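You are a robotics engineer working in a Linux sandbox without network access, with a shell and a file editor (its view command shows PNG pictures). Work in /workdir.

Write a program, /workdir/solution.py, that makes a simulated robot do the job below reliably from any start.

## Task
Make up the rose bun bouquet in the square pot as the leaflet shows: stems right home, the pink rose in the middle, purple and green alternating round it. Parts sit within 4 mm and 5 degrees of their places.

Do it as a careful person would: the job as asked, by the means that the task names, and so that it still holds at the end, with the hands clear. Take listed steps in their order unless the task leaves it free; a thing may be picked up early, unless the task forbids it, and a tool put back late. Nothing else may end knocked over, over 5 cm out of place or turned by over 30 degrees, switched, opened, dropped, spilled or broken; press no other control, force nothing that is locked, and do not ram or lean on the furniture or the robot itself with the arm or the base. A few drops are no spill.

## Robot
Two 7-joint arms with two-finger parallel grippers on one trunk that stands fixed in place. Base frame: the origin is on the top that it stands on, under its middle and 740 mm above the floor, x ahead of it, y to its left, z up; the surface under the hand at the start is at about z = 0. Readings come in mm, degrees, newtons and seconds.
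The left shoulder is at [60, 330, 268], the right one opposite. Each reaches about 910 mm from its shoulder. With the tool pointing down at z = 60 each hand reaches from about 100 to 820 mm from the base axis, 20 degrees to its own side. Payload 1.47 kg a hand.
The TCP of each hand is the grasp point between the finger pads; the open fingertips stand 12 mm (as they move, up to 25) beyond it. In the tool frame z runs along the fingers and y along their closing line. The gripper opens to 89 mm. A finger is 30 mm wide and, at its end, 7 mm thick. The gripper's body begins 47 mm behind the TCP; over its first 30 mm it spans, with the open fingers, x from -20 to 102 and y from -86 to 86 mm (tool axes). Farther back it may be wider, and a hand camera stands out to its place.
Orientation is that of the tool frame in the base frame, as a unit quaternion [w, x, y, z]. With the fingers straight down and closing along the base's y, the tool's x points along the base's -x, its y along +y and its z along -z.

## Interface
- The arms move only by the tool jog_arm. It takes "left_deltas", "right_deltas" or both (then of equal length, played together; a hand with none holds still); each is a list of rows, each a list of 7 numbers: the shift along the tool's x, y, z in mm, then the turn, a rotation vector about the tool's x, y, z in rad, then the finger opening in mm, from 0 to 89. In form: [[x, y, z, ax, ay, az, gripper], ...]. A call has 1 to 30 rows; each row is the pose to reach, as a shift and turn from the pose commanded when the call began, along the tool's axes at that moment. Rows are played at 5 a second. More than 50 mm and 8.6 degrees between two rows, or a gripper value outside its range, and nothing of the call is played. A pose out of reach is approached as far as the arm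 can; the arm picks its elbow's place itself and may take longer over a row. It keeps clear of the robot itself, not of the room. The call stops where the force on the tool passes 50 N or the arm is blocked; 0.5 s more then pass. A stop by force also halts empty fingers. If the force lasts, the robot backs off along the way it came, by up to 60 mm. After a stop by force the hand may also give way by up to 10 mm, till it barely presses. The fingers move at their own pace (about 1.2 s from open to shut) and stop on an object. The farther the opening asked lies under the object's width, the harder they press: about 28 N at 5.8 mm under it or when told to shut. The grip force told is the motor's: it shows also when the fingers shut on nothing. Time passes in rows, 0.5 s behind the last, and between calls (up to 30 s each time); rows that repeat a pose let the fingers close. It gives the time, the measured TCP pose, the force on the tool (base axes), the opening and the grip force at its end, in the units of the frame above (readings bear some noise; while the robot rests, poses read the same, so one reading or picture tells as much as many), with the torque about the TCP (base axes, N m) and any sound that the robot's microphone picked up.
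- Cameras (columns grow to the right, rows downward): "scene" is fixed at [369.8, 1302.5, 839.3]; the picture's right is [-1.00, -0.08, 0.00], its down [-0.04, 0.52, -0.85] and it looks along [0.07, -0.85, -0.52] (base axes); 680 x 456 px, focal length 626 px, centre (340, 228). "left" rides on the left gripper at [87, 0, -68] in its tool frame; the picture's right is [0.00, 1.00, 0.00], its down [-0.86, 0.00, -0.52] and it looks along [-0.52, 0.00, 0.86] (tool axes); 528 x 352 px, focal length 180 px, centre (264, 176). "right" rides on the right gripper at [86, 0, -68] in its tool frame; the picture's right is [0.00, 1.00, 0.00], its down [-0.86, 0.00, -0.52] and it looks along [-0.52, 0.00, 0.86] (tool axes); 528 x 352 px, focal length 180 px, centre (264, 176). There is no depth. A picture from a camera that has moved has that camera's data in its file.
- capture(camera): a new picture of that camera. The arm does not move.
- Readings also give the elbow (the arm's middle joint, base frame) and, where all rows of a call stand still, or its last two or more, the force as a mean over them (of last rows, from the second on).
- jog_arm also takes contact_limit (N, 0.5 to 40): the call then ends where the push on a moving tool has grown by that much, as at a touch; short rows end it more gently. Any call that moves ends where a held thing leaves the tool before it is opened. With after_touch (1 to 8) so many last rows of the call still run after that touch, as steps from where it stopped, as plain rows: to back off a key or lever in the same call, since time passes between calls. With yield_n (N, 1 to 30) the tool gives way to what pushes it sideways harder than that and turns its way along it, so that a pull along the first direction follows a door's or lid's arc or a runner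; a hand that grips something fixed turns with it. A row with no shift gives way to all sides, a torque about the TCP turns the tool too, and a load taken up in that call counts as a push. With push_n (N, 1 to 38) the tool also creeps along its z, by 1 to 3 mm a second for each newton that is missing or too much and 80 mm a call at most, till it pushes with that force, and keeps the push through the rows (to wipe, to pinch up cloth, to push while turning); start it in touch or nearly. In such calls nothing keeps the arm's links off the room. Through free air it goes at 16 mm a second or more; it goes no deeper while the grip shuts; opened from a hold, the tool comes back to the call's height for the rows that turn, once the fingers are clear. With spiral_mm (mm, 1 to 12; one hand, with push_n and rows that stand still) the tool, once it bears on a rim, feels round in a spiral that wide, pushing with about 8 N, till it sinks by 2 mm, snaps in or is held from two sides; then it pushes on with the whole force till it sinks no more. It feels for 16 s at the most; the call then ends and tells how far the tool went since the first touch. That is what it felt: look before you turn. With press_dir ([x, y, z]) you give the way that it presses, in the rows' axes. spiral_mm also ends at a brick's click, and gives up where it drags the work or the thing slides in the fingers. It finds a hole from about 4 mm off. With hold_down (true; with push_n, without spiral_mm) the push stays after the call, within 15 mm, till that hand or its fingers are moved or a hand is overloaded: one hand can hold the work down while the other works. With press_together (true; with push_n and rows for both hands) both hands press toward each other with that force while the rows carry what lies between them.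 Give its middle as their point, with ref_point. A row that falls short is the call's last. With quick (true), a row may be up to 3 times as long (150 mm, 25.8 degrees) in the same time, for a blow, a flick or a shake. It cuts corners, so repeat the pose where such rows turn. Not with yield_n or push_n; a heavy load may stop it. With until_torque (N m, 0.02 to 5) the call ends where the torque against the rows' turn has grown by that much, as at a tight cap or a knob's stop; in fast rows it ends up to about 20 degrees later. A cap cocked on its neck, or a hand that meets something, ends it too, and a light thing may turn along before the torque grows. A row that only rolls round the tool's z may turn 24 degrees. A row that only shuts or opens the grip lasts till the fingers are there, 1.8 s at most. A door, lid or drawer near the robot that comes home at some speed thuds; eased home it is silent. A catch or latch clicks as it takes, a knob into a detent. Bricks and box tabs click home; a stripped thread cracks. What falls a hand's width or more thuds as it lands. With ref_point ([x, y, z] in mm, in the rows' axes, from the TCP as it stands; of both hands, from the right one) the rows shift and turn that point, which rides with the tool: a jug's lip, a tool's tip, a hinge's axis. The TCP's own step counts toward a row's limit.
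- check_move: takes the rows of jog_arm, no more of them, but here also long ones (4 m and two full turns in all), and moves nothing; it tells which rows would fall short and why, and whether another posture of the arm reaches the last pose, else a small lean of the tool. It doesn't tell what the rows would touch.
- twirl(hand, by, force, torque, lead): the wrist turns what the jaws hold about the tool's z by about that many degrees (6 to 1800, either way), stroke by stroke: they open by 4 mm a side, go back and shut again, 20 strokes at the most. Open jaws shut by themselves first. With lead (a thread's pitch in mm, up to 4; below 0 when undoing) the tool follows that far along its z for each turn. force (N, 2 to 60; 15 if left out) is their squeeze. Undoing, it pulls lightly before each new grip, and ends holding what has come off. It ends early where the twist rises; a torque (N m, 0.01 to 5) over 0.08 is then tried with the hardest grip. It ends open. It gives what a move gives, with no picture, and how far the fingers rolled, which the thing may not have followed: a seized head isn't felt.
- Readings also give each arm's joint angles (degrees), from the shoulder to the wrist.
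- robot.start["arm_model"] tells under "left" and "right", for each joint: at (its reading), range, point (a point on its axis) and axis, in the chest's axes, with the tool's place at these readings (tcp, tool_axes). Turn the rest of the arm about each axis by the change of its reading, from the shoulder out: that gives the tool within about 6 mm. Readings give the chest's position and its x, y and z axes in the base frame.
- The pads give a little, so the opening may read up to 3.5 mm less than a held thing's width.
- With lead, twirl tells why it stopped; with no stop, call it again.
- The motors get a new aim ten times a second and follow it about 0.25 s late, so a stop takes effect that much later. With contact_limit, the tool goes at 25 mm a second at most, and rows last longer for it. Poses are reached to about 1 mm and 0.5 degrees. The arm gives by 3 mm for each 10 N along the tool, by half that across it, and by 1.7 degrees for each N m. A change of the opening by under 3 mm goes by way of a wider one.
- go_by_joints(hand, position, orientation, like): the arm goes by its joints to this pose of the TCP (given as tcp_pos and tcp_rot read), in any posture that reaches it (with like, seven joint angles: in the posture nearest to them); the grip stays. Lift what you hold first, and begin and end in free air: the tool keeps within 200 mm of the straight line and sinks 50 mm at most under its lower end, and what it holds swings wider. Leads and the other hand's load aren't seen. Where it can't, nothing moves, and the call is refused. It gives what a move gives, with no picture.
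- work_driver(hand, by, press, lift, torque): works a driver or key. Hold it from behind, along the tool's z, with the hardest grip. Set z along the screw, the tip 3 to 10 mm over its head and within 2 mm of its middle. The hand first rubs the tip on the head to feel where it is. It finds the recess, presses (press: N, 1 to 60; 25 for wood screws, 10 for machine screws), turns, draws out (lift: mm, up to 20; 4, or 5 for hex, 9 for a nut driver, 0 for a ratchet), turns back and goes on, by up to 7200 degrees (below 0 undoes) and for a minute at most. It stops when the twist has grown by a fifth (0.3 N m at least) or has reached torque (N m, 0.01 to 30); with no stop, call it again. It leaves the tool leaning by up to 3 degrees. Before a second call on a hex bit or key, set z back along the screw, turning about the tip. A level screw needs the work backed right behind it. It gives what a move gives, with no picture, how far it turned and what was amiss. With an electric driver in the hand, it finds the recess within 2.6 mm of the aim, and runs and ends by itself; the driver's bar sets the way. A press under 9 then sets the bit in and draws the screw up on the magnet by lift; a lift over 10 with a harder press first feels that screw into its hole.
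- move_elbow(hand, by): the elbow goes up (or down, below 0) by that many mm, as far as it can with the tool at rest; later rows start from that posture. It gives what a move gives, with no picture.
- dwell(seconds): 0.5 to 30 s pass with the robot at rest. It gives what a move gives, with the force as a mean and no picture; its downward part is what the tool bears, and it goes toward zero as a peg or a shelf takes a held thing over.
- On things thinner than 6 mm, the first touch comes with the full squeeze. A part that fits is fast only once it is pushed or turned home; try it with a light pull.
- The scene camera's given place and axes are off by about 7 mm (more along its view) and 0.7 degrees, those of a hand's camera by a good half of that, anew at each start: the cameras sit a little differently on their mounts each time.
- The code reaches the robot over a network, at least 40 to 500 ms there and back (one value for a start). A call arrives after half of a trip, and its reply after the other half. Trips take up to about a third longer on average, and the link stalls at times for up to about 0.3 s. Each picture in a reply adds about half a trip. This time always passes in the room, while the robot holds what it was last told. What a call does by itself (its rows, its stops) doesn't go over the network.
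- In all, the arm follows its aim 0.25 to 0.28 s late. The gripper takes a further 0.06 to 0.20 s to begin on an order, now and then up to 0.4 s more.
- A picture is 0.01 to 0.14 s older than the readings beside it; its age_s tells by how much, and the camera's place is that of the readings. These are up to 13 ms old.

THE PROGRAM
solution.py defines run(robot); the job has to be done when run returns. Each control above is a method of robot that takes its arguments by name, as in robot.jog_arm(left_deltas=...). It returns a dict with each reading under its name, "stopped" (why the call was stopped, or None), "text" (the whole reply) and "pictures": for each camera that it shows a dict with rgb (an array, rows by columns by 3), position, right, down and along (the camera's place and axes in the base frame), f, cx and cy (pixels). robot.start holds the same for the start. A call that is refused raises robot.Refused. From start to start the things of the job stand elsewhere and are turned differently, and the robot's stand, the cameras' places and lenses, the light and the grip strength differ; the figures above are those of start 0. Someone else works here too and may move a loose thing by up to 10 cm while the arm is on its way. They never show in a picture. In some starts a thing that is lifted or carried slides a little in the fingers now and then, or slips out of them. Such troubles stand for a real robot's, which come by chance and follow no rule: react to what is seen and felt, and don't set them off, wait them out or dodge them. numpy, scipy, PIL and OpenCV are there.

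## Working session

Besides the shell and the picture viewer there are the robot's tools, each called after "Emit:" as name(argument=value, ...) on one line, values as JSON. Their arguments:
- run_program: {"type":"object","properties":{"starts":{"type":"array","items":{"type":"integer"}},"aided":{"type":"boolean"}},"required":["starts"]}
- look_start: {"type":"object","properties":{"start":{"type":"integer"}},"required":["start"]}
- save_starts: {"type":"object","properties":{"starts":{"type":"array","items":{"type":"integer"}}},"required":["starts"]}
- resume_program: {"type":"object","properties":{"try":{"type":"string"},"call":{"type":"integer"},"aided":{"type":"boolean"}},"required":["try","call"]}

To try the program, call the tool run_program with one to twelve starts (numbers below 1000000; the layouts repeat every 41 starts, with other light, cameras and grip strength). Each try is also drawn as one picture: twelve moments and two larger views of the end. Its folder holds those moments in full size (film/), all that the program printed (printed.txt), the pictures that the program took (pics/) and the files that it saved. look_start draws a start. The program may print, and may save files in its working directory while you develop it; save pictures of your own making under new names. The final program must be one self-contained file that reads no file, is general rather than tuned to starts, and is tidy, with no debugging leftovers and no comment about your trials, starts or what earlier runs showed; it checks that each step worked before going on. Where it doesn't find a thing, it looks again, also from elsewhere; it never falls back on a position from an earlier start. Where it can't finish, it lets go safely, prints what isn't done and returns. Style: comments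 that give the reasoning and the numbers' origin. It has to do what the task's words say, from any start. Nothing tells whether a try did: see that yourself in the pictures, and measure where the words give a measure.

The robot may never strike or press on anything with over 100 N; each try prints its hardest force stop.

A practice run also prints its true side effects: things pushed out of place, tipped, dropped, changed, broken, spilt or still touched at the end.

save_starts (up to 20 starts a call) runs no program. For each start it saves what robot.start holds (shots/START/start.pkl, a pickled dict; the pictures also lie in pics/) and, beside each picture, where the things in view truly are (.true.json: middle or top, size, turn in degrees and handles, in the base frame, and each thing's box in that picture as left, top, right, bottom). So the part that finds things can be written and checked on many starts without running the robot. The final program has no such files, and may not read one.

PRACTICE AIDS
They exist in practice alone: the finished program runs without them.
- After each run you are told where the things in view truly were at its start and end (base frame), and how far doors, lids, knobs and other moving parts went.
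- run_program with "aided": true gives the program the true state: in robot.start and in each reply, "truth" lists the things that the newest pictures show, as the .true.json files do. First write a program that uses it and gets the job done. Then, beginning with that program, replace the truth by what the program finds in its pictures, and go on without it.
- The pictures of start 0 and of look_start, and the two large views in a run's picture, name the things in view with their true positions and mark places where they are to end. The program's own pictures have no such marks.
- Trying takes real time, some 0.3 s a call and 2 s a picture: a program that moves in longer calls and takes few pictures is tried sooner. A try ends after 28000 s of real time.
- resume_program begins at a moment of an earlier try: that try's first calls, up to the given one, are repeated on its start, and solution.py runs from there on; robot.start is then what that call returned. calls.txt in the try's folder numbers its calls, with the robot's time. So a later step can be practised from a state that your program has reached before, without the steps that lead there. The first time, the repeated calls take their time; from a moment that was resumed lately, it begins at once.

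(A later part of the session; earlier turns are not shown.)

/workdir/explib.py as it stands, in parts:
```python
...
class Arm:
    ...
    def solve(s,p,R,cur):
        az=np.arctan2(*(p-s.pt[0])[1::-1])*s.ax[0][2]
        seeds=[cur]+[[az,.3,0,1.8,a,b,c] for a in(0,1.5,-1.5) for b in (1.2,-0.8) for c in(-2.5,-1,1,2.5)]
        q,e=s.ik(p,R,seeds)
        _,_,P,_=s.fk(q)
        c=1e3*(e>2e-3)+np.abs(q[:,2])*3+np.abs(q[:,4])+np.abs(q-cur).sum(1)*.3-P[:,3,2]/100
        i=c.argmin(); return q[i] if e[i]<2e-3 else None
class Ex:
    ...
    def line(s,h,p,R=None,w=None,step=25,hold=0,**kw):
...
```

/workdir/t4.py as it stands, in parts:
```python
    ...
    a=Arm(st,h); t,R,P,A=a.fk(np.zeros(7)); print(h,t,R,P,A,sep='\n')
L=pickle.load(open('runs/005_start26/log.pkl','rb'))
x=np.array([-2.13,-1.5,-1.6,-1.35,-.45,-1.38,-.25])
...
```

View /workdir/v/a.png

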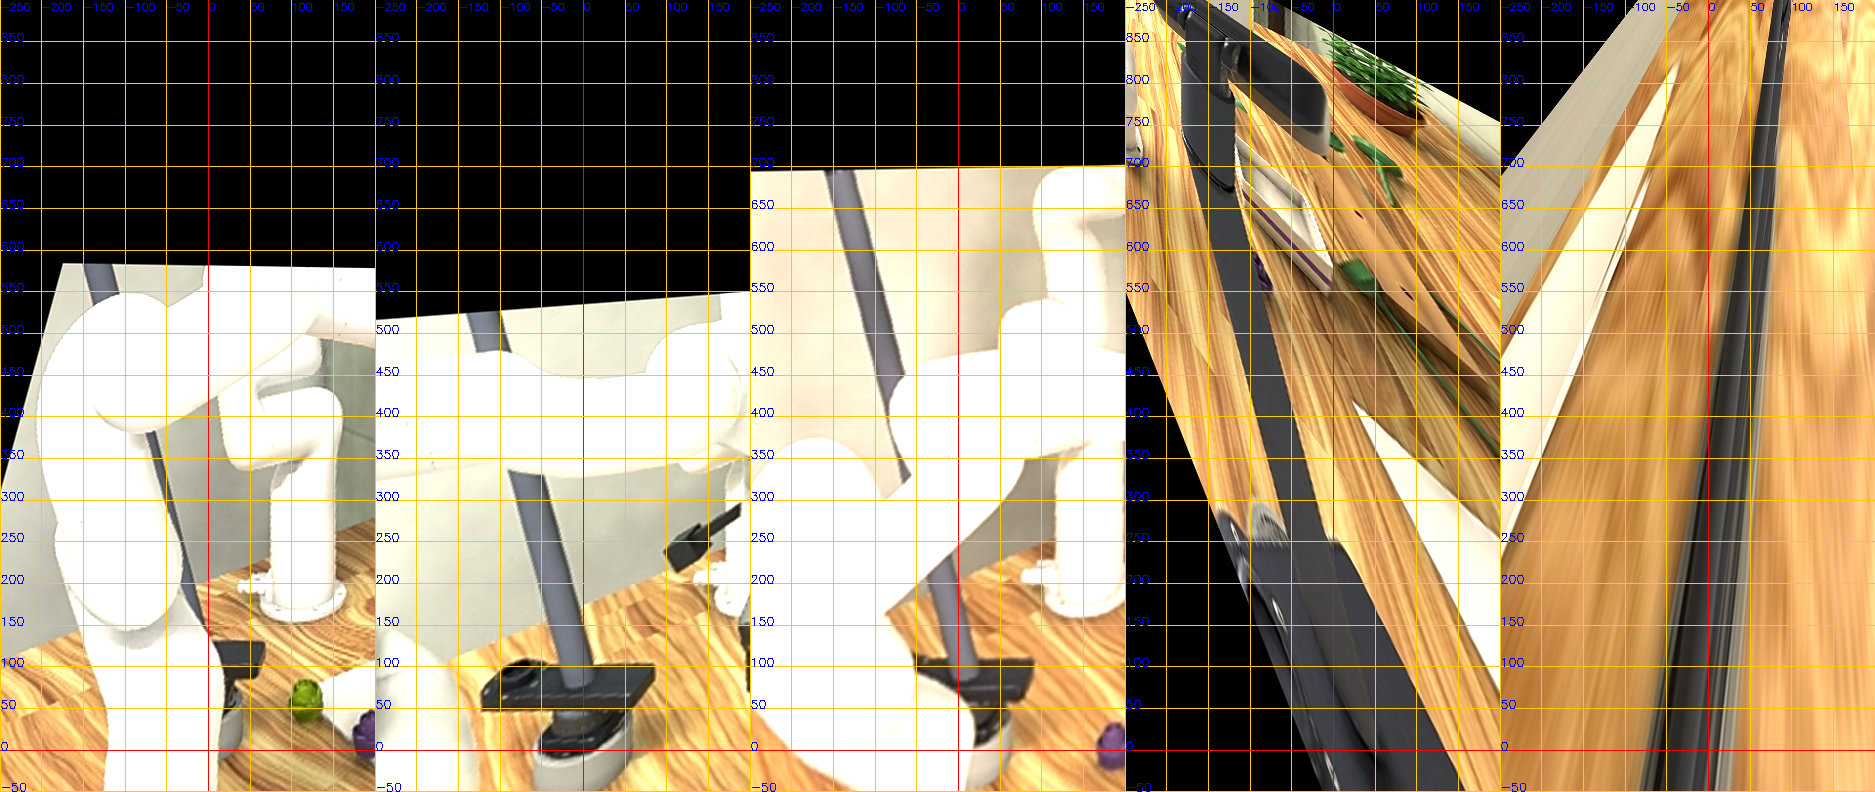

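View /workdir/v/b.png

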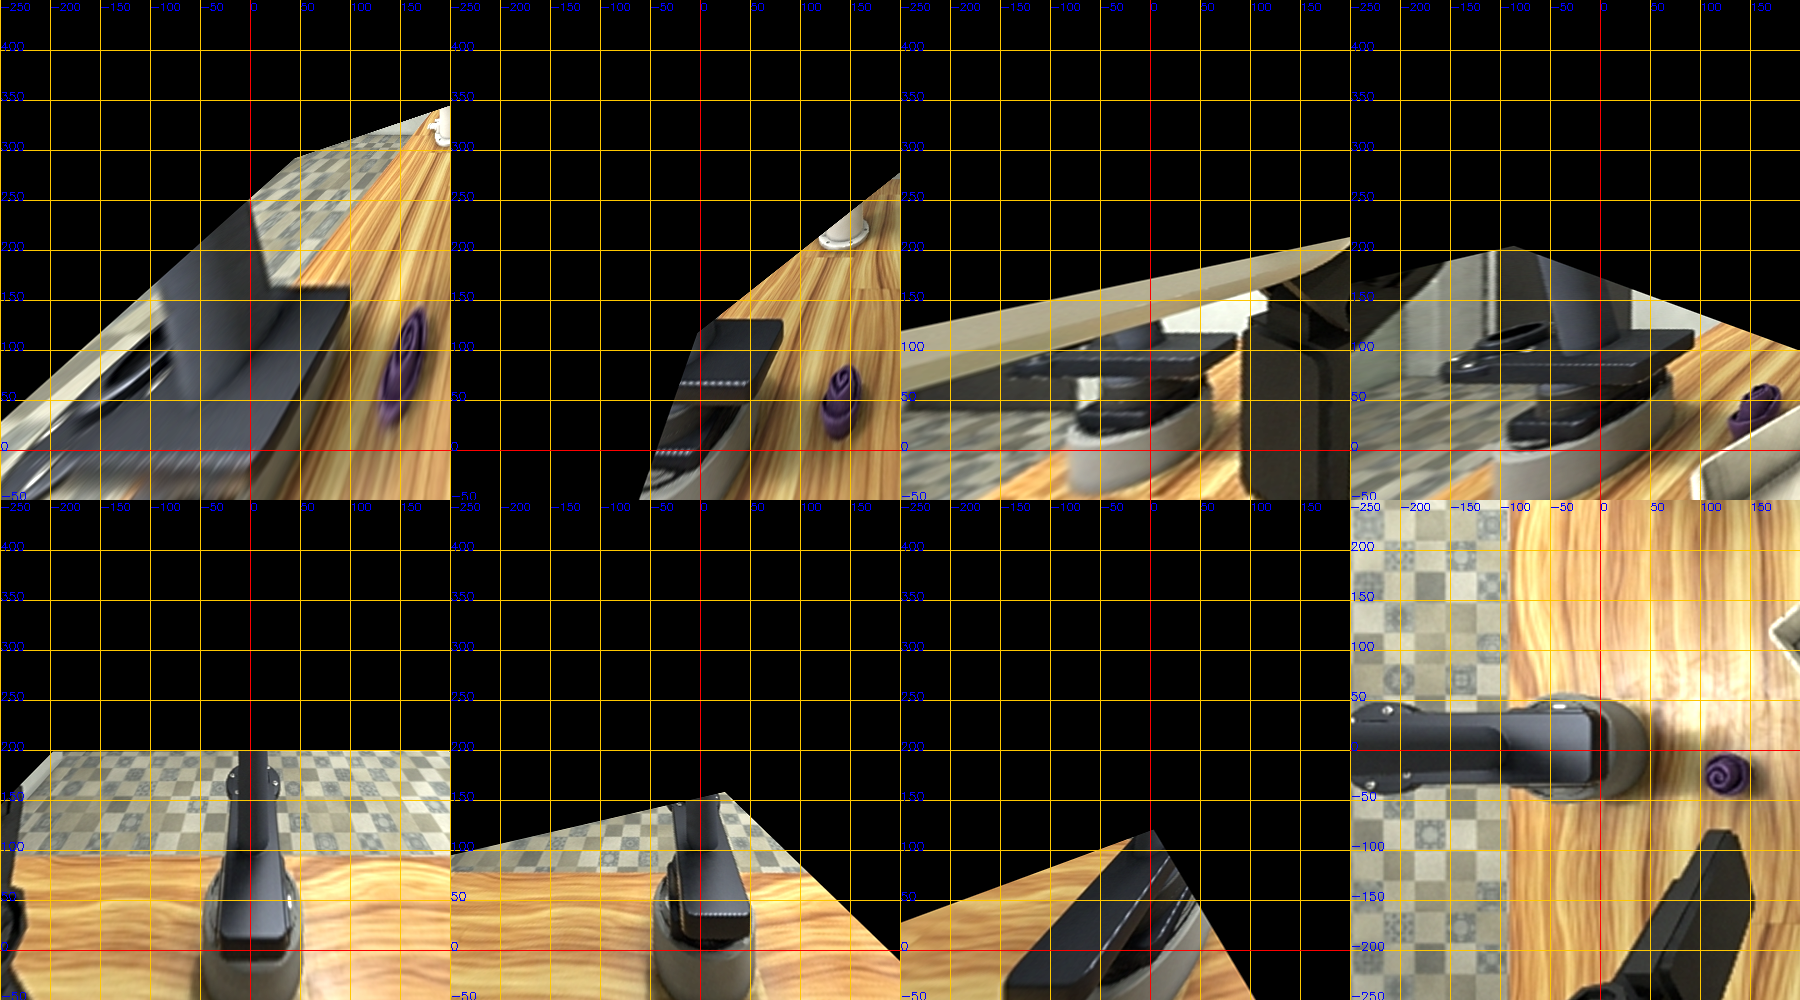

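```bash
mkdir -p /workdir/src; cd /workdir/src; cat > a_head.py <<'E'
"""Make up the rose bun bouquet: holder into the pot, four stems, four roses, the pink rose.

Lengths are in mm, angles in radians, places in the base frame unless a comment says otherwise.
"""
import cv2
import numpy as np
from scipy import ndimage
from scipy.optimize import least_squares
from scipy.spatial import cKDTree
from scipy.spatial.transform import Rotation

HANDS = ("left", "right")
UP = np.array([0.0, 0.0, 1.0])
DEG = np.pi / 180


class Trouble(Exception):
    """A step did not work out; the caller looks again and tries anew."""


# ------------------------------------------------------------------ geometry

def unit(v):
    v = np.asarray(v, float)
    return v / np.maximum(np.linalg.norm(v, axis=-1, keepdims=True), 1e-9)


def dist(a, b):
    return np.linalg.norm(np.asarray(a) - b, axis=-1)


def angle_between(a, b):
    return np.arccos(np.clip((unit(a) * unit(b)).sum(-1), -1, 1))


def heading(angle):
    angle = np.asarray(angle, float)
    return np.stack([np.cos(angle), np.sin(angle), 0 * angle], -1)


def turn(vector):
    """Rotation matrix (or a stack of them) from a rotation vector."""
    return Rotation.from_rotvec(vector).as_matrix()


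def turn_of(R):
    return Rotation.from_matrix(R).as_rotvec()


def frame(z, x_hint=None):
    """Axes with the given z, and x as near to the hint as may be."""
    z = unit(z)
    if x_hint is None:
        x_hint = np.where(np.abs(z[..., 2:]) > 0.9, [1.0, 0, 0], UP)
    x = unit(x_hint - z * (z * x_hint).sum(-1, keepdims=True))
    z = np.broadcast_to(z, x.shape)
    return np.stack([x, np.cross(z, x), z], -1)


def pose(p=(0, 0, 0), R=np.eye(3)):
    """4 x 4 pose (or a stack of them)."""
    p, R = np.asarray(p, float), np.asarray(R, float)
    T = np.zeros(np.broadcast_shapes(p.shape[:-1], R.shape[:-2]) + (4, 4))
    T[..., :3, :3], T[..., :3, 3], T[..., 3, 3] = R, p, 1
    return T


def inverse(T):
    R = np.swapaxes(T[..., :3, :3], -1, -2)
    return pose(-(R @ T[..., :3, 3:])[..., 0], R)


def carry(T, points):
    """Points given in the frame T, in the frame that T is given in."""
    points = np.asarray(points, float)
    if points.ndim == 1:
        return T[..., :3, :3] @ points + T[..., :3, 3]
    return points @ np.swapaxes(T[..., :3, :3], -1, -2) + T[..., None, :3, 3]


def shifted(T, by):
    return pose(T[..., :3, 3] + by, T[..., :3, :3])


def ring(radius, z, n=48):
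    return heading(np.arange(n) * 2 * np.pi / n) * radius + z * UP


def lathe(*profile):
    """Points on a convex body of revolution, from (z, radius) pairs."""
    return np.vstack([ring(r, z, 48 if r > 6 else 16) for z, r in profile])


def square(half_x, half_y, z, corner=0.0):
    """Points round a rectangle with rounded corners."""
    arc = heading(np.linspace(0, np.pi / 2, 5))[:, :2] * corner + [half_x - corner, half_y - corner]
    xy = np.vstack([arc * s for s in ((1, 1), (-1, 1), (-1, -1), (1, -1))])
    return np.c_[xy, np.full(len(xy), z)]


def chain(a, b, n, radius):
    """n balls (x, y, z, radius) from a to b."""
    return np.c_[np.linspace(a, b, n), np.full(n, radius)]


def carry_balls(T, balls):
    centres = carry(T, balls[:, :3])
    return np.concatenate([centres, np.broadcast_to(balls[:, 3:], centres.shape[:-1] + (1,))], -1)


E
cat > c_solids.py <<'E'
# ------------------------------------------------------------------ obstacles
# The robot and what it holds are sets of balls; an obstacle tells its distance from points.

FAR = 40.0  # clearances beyond this are all as good as each other


class Box:
    def __init__(self, T, half):
        self.T, self.half = T, np.asarray(half, float)
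        reach = np.abs(T[:3, :3]) @ self.half
        self.low, self.high = T[:3, 3] - reach, T[:3, 3] + reach

    def excess(self, local):
        return np.abs(local) - self.half

    def distance(self, points):
        d = self.excess((points - self.T[:3, 3]) @ self.T[:3, :3])
        return np.linalg.norm(np.maximum(d, 0), axis=1) + np.minimum(d.max(1), 0)


class Cylinder(Box):
    """Round the z axis of T, from z0 to z1."""

    def __init__(self, T, z0, z1, radius):
        super().__init__(T @ pose(UP * (z0 + z1) / 2), (radius, radius, (z1 - z0) / 2))

    def excess(self, local):
        return np.c_[np.hypot(local[:, 0], local[:, 1]), np.abs(local[:, 2])] - self.half[1:]


class Convex:
    """What lies behind all the planes (normal, offset); one plane makes a half space."""

    def __init__(self, normals, offsets, corners=None):
        self.normals, self.offsets = np.array(normals, float), np.array(offsets, float)
        self.low = np.full(3, -1e5) if corners is None else corners.min(0)
        self.high = np.full(3, 1e5) if corners is None else corners.max(0)

    def distance(self, points):
        return (points @ self.normals.T - self.offsets).max(1)


class Balls:
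    def __init__(self, balls):
        self.centres, self.radii = balls[:, :3], balls[:, 3]
        self.low = (self.centres - balls[:, 3:]).min(0)
        self.high = (self.centres + balls[:, 3:]).max(0)
        self.tree = cKDTree(self.centres) if np.ptp(self.radii) == 0 else None

    def distance(self, points):
        if self.tree is not None:
            return self.tree.query(points)[0] - self.radii[0]
        squares = ((points ** 2).sum(1)[:, None] - 2 * points @ self.centres.T
                   + (self.centres ** 2).sum(1))
        return (np.sqrt(np.maximum(squares, 0)) - self.radii).min(1)


def rod(a, b, radius):
    a = np.array(a, float)
    return Cylinder(pose(a, frame(b - a)), 0, dist(a, b), radius)


def clearance(balls, solids):
    """Least distance of each set of balls (n, m, 4) from the solids, FAR at the most."""
    n, m = balls.shape[:2]
    least = np.full((n, m), FAR)
    if n == 0 or m == 0:
        return np.full(n, FAR)
    centres, radii = balls[..., :3], balls[..., 3]
    low = (centres - balls[..., 3:]).min(0) - FAR
    high = (centres + balls[..., 3:]).max(0) + FAR
    for solid in solids:
        near = np.flatnonzero(((low < solid.high) & (high > solid.low)).all(1))
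        if len(near):
            d = solid.distance(centres[:, near].reshape(-1, 3)).reshape(n, -1) - radii[:, near]
            least[:, near] = np.minimum(least[:, near], d)
    return least.min(1)


E
cat > d_arm.py <<'E'
# ------------------------------------------------------------------ the robot's body
# Sizes come from the data sheet and from pictures of one arm taken by the other.

OPEN = 89.0
CAMERA = pose([86.5, 0, -67.5],
              Rotation.from_matrix(np.array([[0, 1, 0], [-0.856, 0, -0.517],
                                             [-0.517, 0, 0.856]]).T).as_matrix())

# The mast between the arms: foot, plate, leaning pole, head.
MAST = [Cylinder(pose(), 0, 75, 55), Box(pose([-20, 0, 85]), (95, 34, 20)),
        rod([-5, 0, 100], [-150, 0, 720], 24), Box(pose([-110, 0, 820]), (130, 90, 130))]

# Balls on the links 1 to 6 with all joints at zero, from the arm's foot. The joint housings
# stand out to one side; both sides are covered, so that the model serves either arm.
LINK_BALLS = [
    [(0, 55, 268, 55), (0, -55, 268, 55)],
    [(0, 62, 330, 52), (0, -62, 330, 52), (0, 45, 395, 55), (0, -45, 395, 55)],
    [(10, 0, 470, 58), (52, 50, 561, 55), (52, -50, 561, 55)],
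    [(20, 48, 625, 52), (20, -48, 625, 52), (-25, 0, 690, 56)],
    [(-25, 0, 750, 50), (-25, 40, 810, 48), (-25, -40, 810, 48), (-25, 60, 860, 44),
     (-25, -60, 860, 44), (-25, 55, 904, 46), (-25, -55, 904, 46)],
    [(-40, 0, 904, 50), (-101, 0, 904, 50), (-101, 0, 950, 46)]]


def finger_tip(width):
    """How far the tips stand beyond the TCP: the fingers swing on links 55 mm long."""
    return np.sqrt(55 ** 2 - (width / 2 - 9) ** 2) - 30.0


def hand_balls(width):
    """The gripper at this opening, in its tool frame."""
    tip, inner = finger_tip(width), width / 2
    joint = np.array([inner + 10, tip - 46])
    knee = np.array([np.interp(width, [0, 50, OPEN], [46, 67, 80]),
                     np.interp(width, [0, 50, OPEN], [-42, -52, -67])])
    side = [(x, inner + 3.6, tip - back, 3.8) for x in (-12, -4, 4, 12)
            for back in (3.5, 11, 19, 27, 35)]
    side += [(x, inner + 7, tip, 0) for x in (-15, 15)] + [(x, inner, tip, 0) for x in (-15, 15)]
    side += [(x, inner + 9, tip - back, 5.5) for x in (-4, 4) for back in (16, 26, 36)]
    side += [(x, *joint, 10) for x in (-7, 7)] + [(0, *knee, 11), (0, *(joint + knee) / 2, 11)]
    side += [(x, y, -63, 18) for x in (-7, 18) for y in (12, 37)]
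    side += [(2, 23, -90, 34), (0, 18, -125, 39), (0, 42, -163, 13)]
    middle = [(0, 0, -165, 42), (-44, 0, -90, 22), (-44, 0, -110, 22),
              (94, 0, -82, 22), (70, 0, -101, 12), (50, 0, -114, 12)]
    return np.vstack([side, np.multiply(side, [1, -1, 1, 1]), middle])


class Arm:
    """Kinematics of one arm from the model in robot.start; all methods take stacks."""

    def __init__(self, start, hand):
        model, chest = start["arm_model"][hand], np.array(start["chest position"], float)
        self.low, self.high = np.radians(model["range"]).T
        self.points, self.axes = np.array(model["point"]) + chest, unit(model["axis"])
        self.tool = pose(model["tcp"] + chest,
                         Rotation.from_matrix(np.transpose(model["tool_axes"])).as_matrix())
        # Restate the model with all joints at zero, where LINK_BALLS are given.
        links = self.links(-np.radians([model["at"]]))[0]
        self.points = np.array([carry(T, p) for T, p in zip(links, self.points)])
        self.axes = np.array([T[:3, :3] @ a for T, a in zip(links, self.axes)])
        self.tool = links[6] @ self.tool
        self.foot = self.points[0] * [1, 1, 0]
        self.column = [Cylinder(pose(self.foot), 0, 250, 52), Cylinder(pose(self.foot), 0, 22, 68),
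                       Box(pose(self.foot + [-75, 0, 35]), (35, 35, 35))]
        # A table of elbow-up postures gives the numerical solver its first guesses.
        rng = np.random.default_rng(0)
        q = rng.uniform(self.low + 0.15, self.high - 0.15, (80000, 7))
        q[:, 1], q[:, 2] = rng.uniform(-1.3, 1.6, len(q)), rng.normal(0, 0.3, len(q))
        T = self.forward(q)
        useful = (T[:, 2, 3] > -50) & (T[:, 2, 3] < 600) & (T[:, 2, 2] < 0.5)
        self.guesses, self.guess_tree = q[useful], cKDTree(self.key(T[useful]))

    @staticmethod
    def key(T):
        return np.c_[T[:, :3, 3] - 200 * T[:, :3, 2], 200 * T[:, :3, 2], 120 * T[:, :3, 0]]

    def links(self, q):
        """(n, 7, 4, 4): how each link has moved from the model's posture."""
        T, out = np.eye(4), []
        for i, (axis, point) in enumerate(zip(self.axes, self.points)):
            K = np.cross(np.eye(3), axis)
            s, c = np.sin(q[:, i, None, None]), np.cos(q[:, i, None, None])
            R = np.eye(3) + s * K + (1 - c) * (K @ K)
            T = T @ pose(point - R @ point, R)
            out.append(T)
        return np.stack(out, 1)

    def forward(self, q):
        return self.links(np.atleast_2d(q))[:, 6] @ self.tool

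    def track(self, T, q, rounds=12):
        """Postures near q that reach the poses T, and which of them do."""
        q = np.array(q, float)
        live = np.arange(len(q))
        error = np.zeros(len(q))
        for k in range(rounds + 1):
            links = self.links(q[live])
            now = links[:, 6] @ self.tool
            # 300 mm of shift weigh as much as a radian of turn.
            e = np.c_[(T[live, :3, 3] - now[:, :3, 3]) / 300,
                      turn_of(T[live, :3, :3] @ now[:, :3, :3].swapaxes(1, 2))]
            error[live] = np.linalg.norm(e, axis=1)
            go_on = error[live] > 5e-4
            if k == rounds or not go_on.any():
                break
            live, links, now, e = live[go_on], links[go_on], now[go_on], e[go_on]
            axes = (links[..., :3, :3] @ self.axes[..., None])[..., 0]
            points = (links[..., :3, :3] @ self.points[..., None])[..., 0] + links[..., :3, 3]
            Jt = np.concatenate([np.cross(axes, now[:, None, :3, 3] - points) / 300, axes], 2)
            # A joint near its limit is left to rest; the spare seventh joint takes over.
            ease = np.clip(self.margins(q[live]) / 0.3, 0.05, 1)[..., None]
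            step = (ease * Jt @ np.linalg.solve(Jt.swapaxes(1, 2) @ (ease * Jt) + 0.001 * np.eye(6),
                                                e[..., None]))[..., 0]
            step *= np.minimum(1, 0.5 / np.abs(step).max(1))[:, None]
            q[live] = np.clip(q[live] + step, self.low + 0.07, self.high - 0.07)
        return q, error < 2e-3

    def margins(self, q):
        return np.minimum(q - self.low, self.high - q)

    def postures(self, T, tries=3):
        """Postures that reach the poses T: (index of the pose, posture) for each one found."""
        index = np.repeat(np.arange(len(T)), tries)
        if not len(T):
            return index, np.zeros((0, 7))
        nearest = self.guess_tree.query(self.key(T), tries)[1].ravel()
        q, ok = self.track(T[index], self.guesses[nearest], 18)
        return index[ok], q[ok]

    def in_reach(self, T):
        """A cheap test: the wrist's axis lies 247 mm behind the TCP, within 725 of the shoulder."""
        return dist(T[:, :3, 3] - 247 * T[:, :3, 2], self.points[0]) < 724

    def awkwardness(self, q):
        """Cost of a posture: elbow swung aside, a joint near its limit, the arm stretched out."""
        tight = np.maximum(0.3 - self.margins(q), 0)
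        return (2 * np.maximum(np.abs(q[:, 2]) - 0.3, 0) + 8 * tight.sum(1)
                + 3 * np.maximum(0.9 - q[:, 3], 0) + 2 * np.maximum(0.35 - np.abs(q[:, 5]), 0))

    def balls(self, q):
        """(n, m, 4) balls of the links, from the shoulder out."""
        links = self.links(np.atleast_2d(q))
        return np.concatenate([carry_balls(links[:, i], np.add(b, np.r_[self.foot, 0]))
                               for i, b in enumerate(LINK_BALLS)], 1)

    def own_clearance(self, links, hand):
        """Of the hand (balls) and the forearm from this arm's own column and upper arm."""
        hand = hand[:, hand[0, :, 3] > 9]
        outer = np.concatenate([links[:, 13:], hand], 1)
        gaps = (np.linalg.norm(hand[:, :, None, :3] - links[:, None, :9, :3], axis=3)
                - hand[:, :, None, 3] - links[:, None, :9, 3])
        return np.minimum(clearance(outer, self.column), gaps.min((1, 2)))


E
cat a_head.py c_solids.py d_arm.py > ../lib.py; cd ..; cat > t5.py <<'E'
from lib import *
import pickle,time
st=pickle.load(open('shots/26/start.pkl','rb'))
t=time.time();a=Arm(st,'left');print(time.time()-t,len(a.guesses))
rng=np.random.default_rng(1)
q=a.guesses[:2000]+rng.normal(0,.1,(2000,7)); q[:,2]*=.3;q=np.clip(q,a.low+.1,a.high-.1)
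T=a.forward(q); T=T[(T[:,2,2]<0)]
q2=rng.uniform(a.low+.2,a.high-.2,(20000,7)); q2[:,2]=0;q2[:,1]=rng.uniform(-1,1.4,20000); T=a.forward(q2);T=T[(T[:,2,2]<0)&(T[:,2,3]>0)&(T[:,2,3]<400)][:2000]
for tr in(1,2,3,5):
    t=time.time(); i,q=a.postures(T,tr); print(tr,len(T),len(set(i)),len(i),time.time()-t,np.percentile(abs(q[:,2]),[50,90]))
ims=[]
for s in (0,1,3,5,7,26):
    st=pickle.load(open(f'shots/{s}/start.pkl','rb')); p=st['pictures']['scene']; im=p['rgb'][...,::-1].copy()
    for h in HANDS:
        a=Arm(st,h); q=np.radians(st[h+'_joint angles'])
        B=np.vstack([a.balls(q)[0],carry_balls(a.forward(q)[0],hand_balls(89))])
        d=(B[:,:3]-p['position']); z=d@p['along']; u=d@p['right']/z*p['f']+p['cx']; v=d@p['down']/z*p['f']+p['cy']
        m=np.zeros(im.shape[:2],'u1')
        for uu,vv,r in zip(u,v,B[:,3]/z*p['f']): cv2.circle(m,(int(uu),int(vv)),int(r),1,-1)
        cv2.drawContours(im,cv2.findContours(m,cv2.RETR_LIST,1)[0],-1,(0,0,255),1)
    ims.append(im)
cv2.imwrite('v/a.png',np.vstack([np.hstack(ims[:3]),np.hstack(ims[3:])]))
E
python3 t5.py
```

```text
0.2324371337890625 32911
1 2000 1827 1827 0.056798458099365234 [0.23933123 0.63603499]
2 2000 1957 3641 0.09939455986022949 [0.24036317 0.65781914]
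3 2000 1986 5445 0.13779401779174805 [0.24407801 0.66032847]
5 2000 1996 9019 0.22013425827026367 [0.25148852 0.67994306]
```

View /workdir/v/a.png

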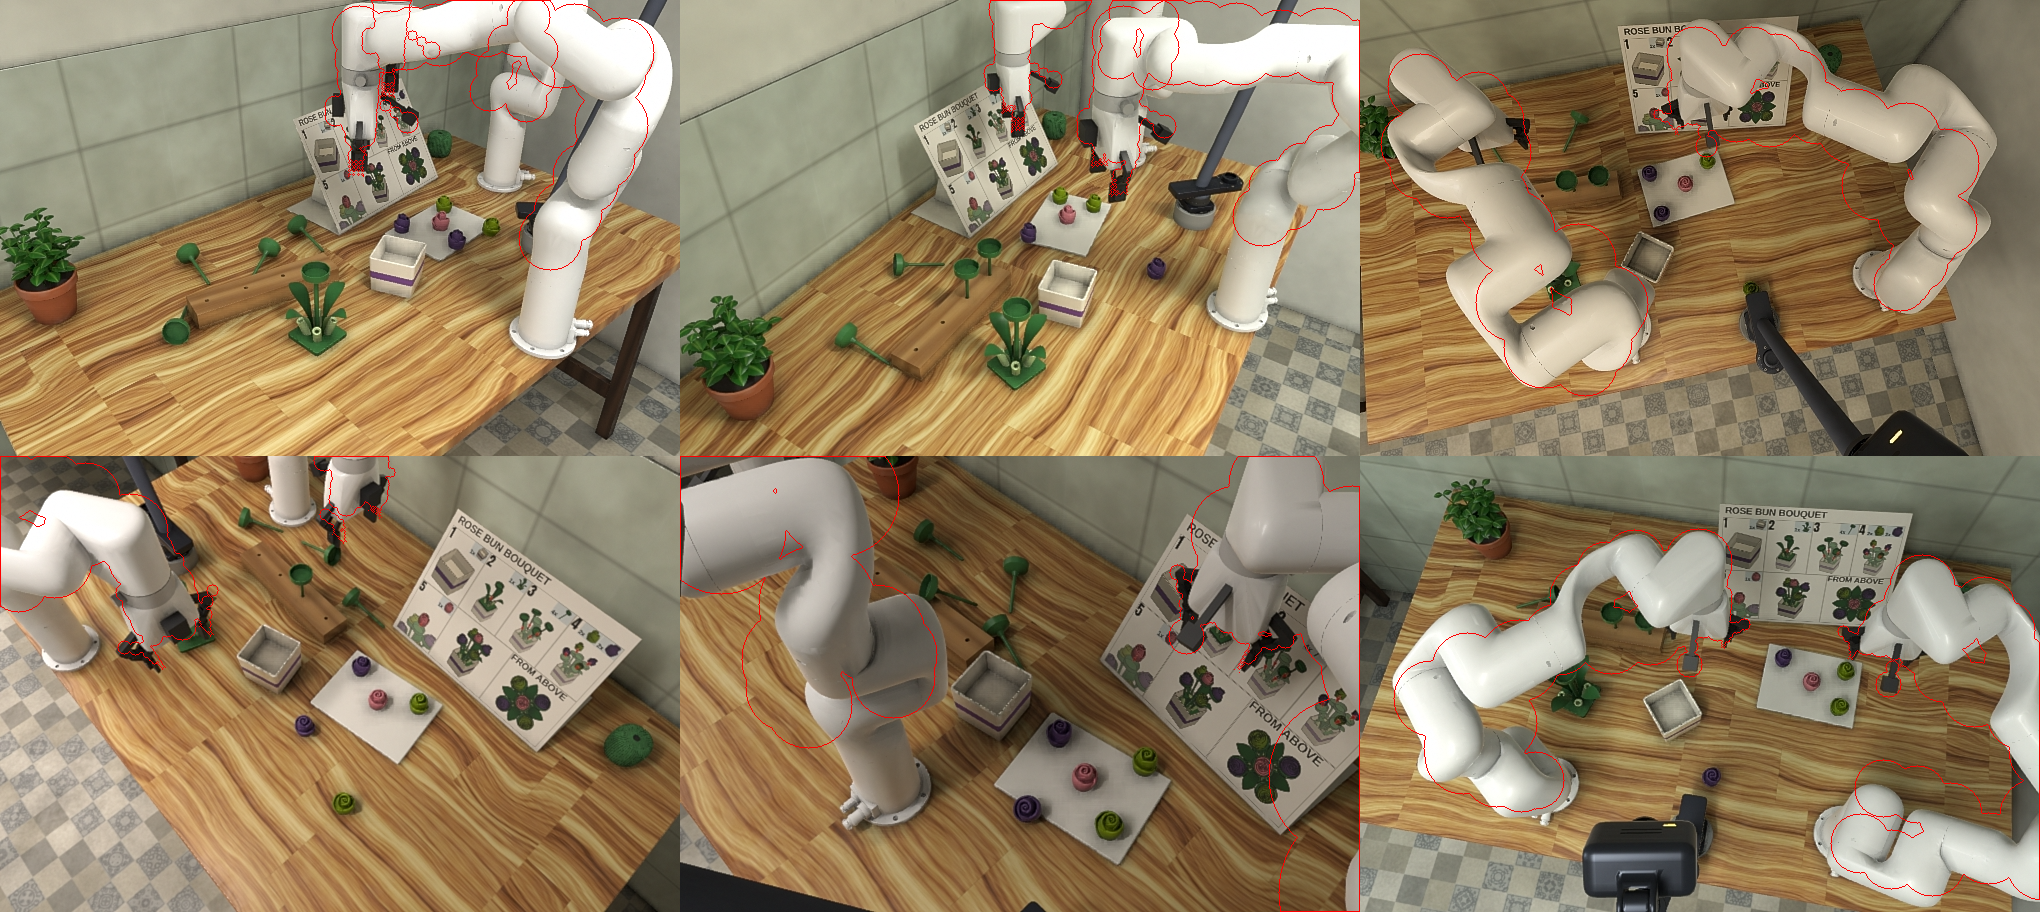

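```bash
cd /workdir; cat > t6.py <<'E'
from lib import *
import pickle
g=np.mgrid[-180:180:6,-180:180:6,150:1020:6].astype('f4').transpose(1,2,3,0)
zr=[(150,350),(200,500),(380,640),(480,760),(650,980),(830,1020)]
pics=[]
for s in range(30):
    st=pickle.load(open(f'shots/{s}/start.pkl','rb')); pics.append((st,st['pictures']['scene']))
    for c in HANDS: pics.append((st,st['pictures'][c]))
st=pics[26*3][0]
for l in pickle.load(open('runs/005_start26/log.pkl','rb')): pics.append((dict(l['rd'],arm_model=st['arm_model']),l['pic']))
rows=[]
for h in HANDS:
    a=Arm(st,h); cnt=np.zeros((6,)+g.shape[:3],'u1')
    for s,p in pics:
        im=cv2.GaussianBlur(p['rgb'].astype('f4'),(0,0),1)+4; A=np.log(im[...,0]/im[...,1]);B=np.log(im[...,2]/im[...,1])
        m=(A-B>.5)&(A>.1); ref=np.median(A[m])-.27
        free=((A-B>.55)|((A-ref<-.045)&(B<-.08)))&(im[...,1]>50)
        free=cv2.erode(free.astype('u1'),np.ones((5,5),'u1'))
        L=a.links(np.radians([s[h+'_joint angles']]))[0]
        for i in range(6):
            k=slice((zr[i][0]-150)//6,(zr[i][1]-150)//6)
            X=carry(L[i],(g[:,:,k]+a.foot).reshape(-1,3)); d=X-p['position']; z=d@p['along']
            u=(d@p['right']/z*p['f']+p['cx']).astype(int); v=(d@p['down']/z*p['f']+p['cy']).astype(int)
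            ok=(z>10)&(u>=0)&(v>=0)&(u<free.shape[1])&(v<free.shape[0]); f=np.zeros(len(X),'u1'); f[ok]=free[v[ok],u[ok]]
            cnt[i,:,:,k]+=f.reshape(60,60,-1)
    occ=np.zeros(g.shape[:3]+(3,),'u1'); cols=[(255,0,0),(0,255,0),(0,0,255)]*2
    out=[]
    for ax in(0,1):
        im=np.zeros((145,60,3),'u1')
        for i in range(6):
            k=slice((zr[i][0]-150)//6,(zr[i][1]-150)//6)
            o=(cnt[i,:,:,k]<1); o=ndimage.binary_opening(o,iterations=2); im[k]|=(o.any(ax).T[...,None]*np.array(cols[i])).astype('u1')
        im=cv2.resize(im[::-1],None,fx=7,fy=7,interpolation=0)
        for v in range(-150,180,50): cv2.line(im,((v+180)*7//6,0),((v+180)*7//6,2000),(128,128,128)); cv2.putText(im,('y','x')[ax]+str(v),((v+180)*7//6,12),0,.4,(0,255,255))
        for v in range(150,1020,50): cv2.line(im,(0,(1020-v)*7//6),(500,(1020-v)*7//6),(128,128,128)); cv2.putText(im,str(v),(0,(1020-v)*7//6),0,.4,(0,255,255))
        rows.append(im)
cv2.imwrite('v/a.png',np.hstack(rows))
E
python3 t6.py
```

```text
(no output)
```

View /workdir/v/a.png

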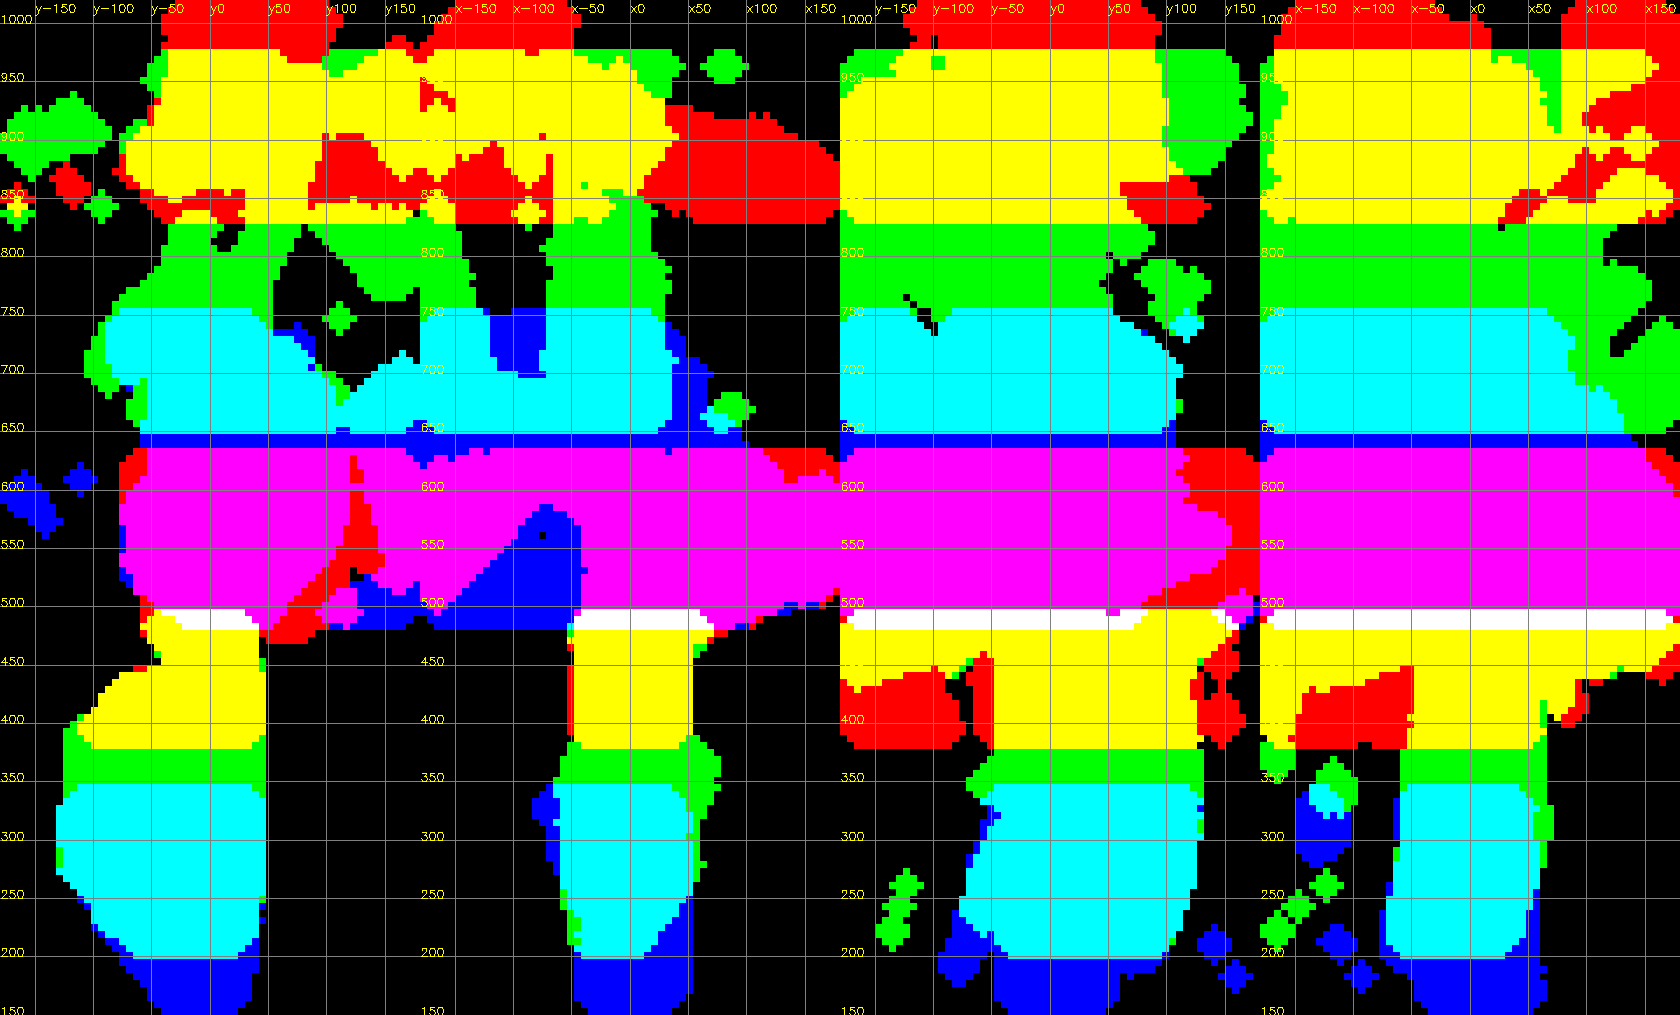

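```bash
cd /workdir; python3 - <<'E'
import re
s=open('src/d_arm.py').read()
a=s.index("# Balls on the links"); b=s.index("def finger_tip")
s=s[:a]+'''# Balls on the left arm's links 1 to 6 with all joints at zero, from its foot; the right arm is
# its mirror image.
LINK_BALLS = [
    [(0, -10, 268, 62)],
    [(0, -82, 268, 56), (0, -85, 330, 50), (0, -72, 392, 54), (0, -8, 405, 58)],
    [(3, 0, 470, 54), (30, 0, 525, 56), (52, -10, 561, 58)],
    [(52, 75, 561, 56), (20, 75, 615, 52), (-15, 62, 660, 54), (-25, 0, 675, 58)],
    [(-25, 0, 745, 52), (-25, 30, 800, 48), (-25, 62, 850, 44), (-25, 62, 904, 50)],
    [(-25, 0, 904, 52), (-65, 0, 893, 50), (-101, 0, 890, 52), (-101, 0, 945, 45)]]


'''+s[b:]
s=s.replace('''        self.column = [''','''        self.link_balls = [np.multiply(b, [1, np.sign(self.foot[1]), 1, 1]) + np.r_[self.foot, 0]
                           for b in LINK_BALLS]
        self.column = [''')
s=s.replace('''        return np.concatenate([carry_balls(links[:, i], np.add(b, np.r_[self.foot, 0]))
                               for i, b in enumerate(LINK_BALLS)], 1)''','''        return np.concatenate([carry_balls(links[:, i], b)
                               for i, b in enumerate(self.link_balls)], 1)''')
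s=s.replace("links[:, 13:]","links[:, 12:]").replace("None, :9,","None, :8,")
open('src/d_arm.py','w').write(s)
E
cat src/a_head.py src/c_solids.py src/d_arm.py > lib.py; python3 t5.py
```

```text
0.23610568046569824 32911
1 2000 1827 1827 0.05450105667114258 [0.23933123 0.63603499]
2 2000 1957 3641 0.09246349334716797 [0.24036317 0.65781914]
3 2000 1986 5445 0.1342148780822754 [0.24407801 0.66032847]
5 2000 1996 9019 0.21770858764648438 [0.25148852 0.67994306]
```

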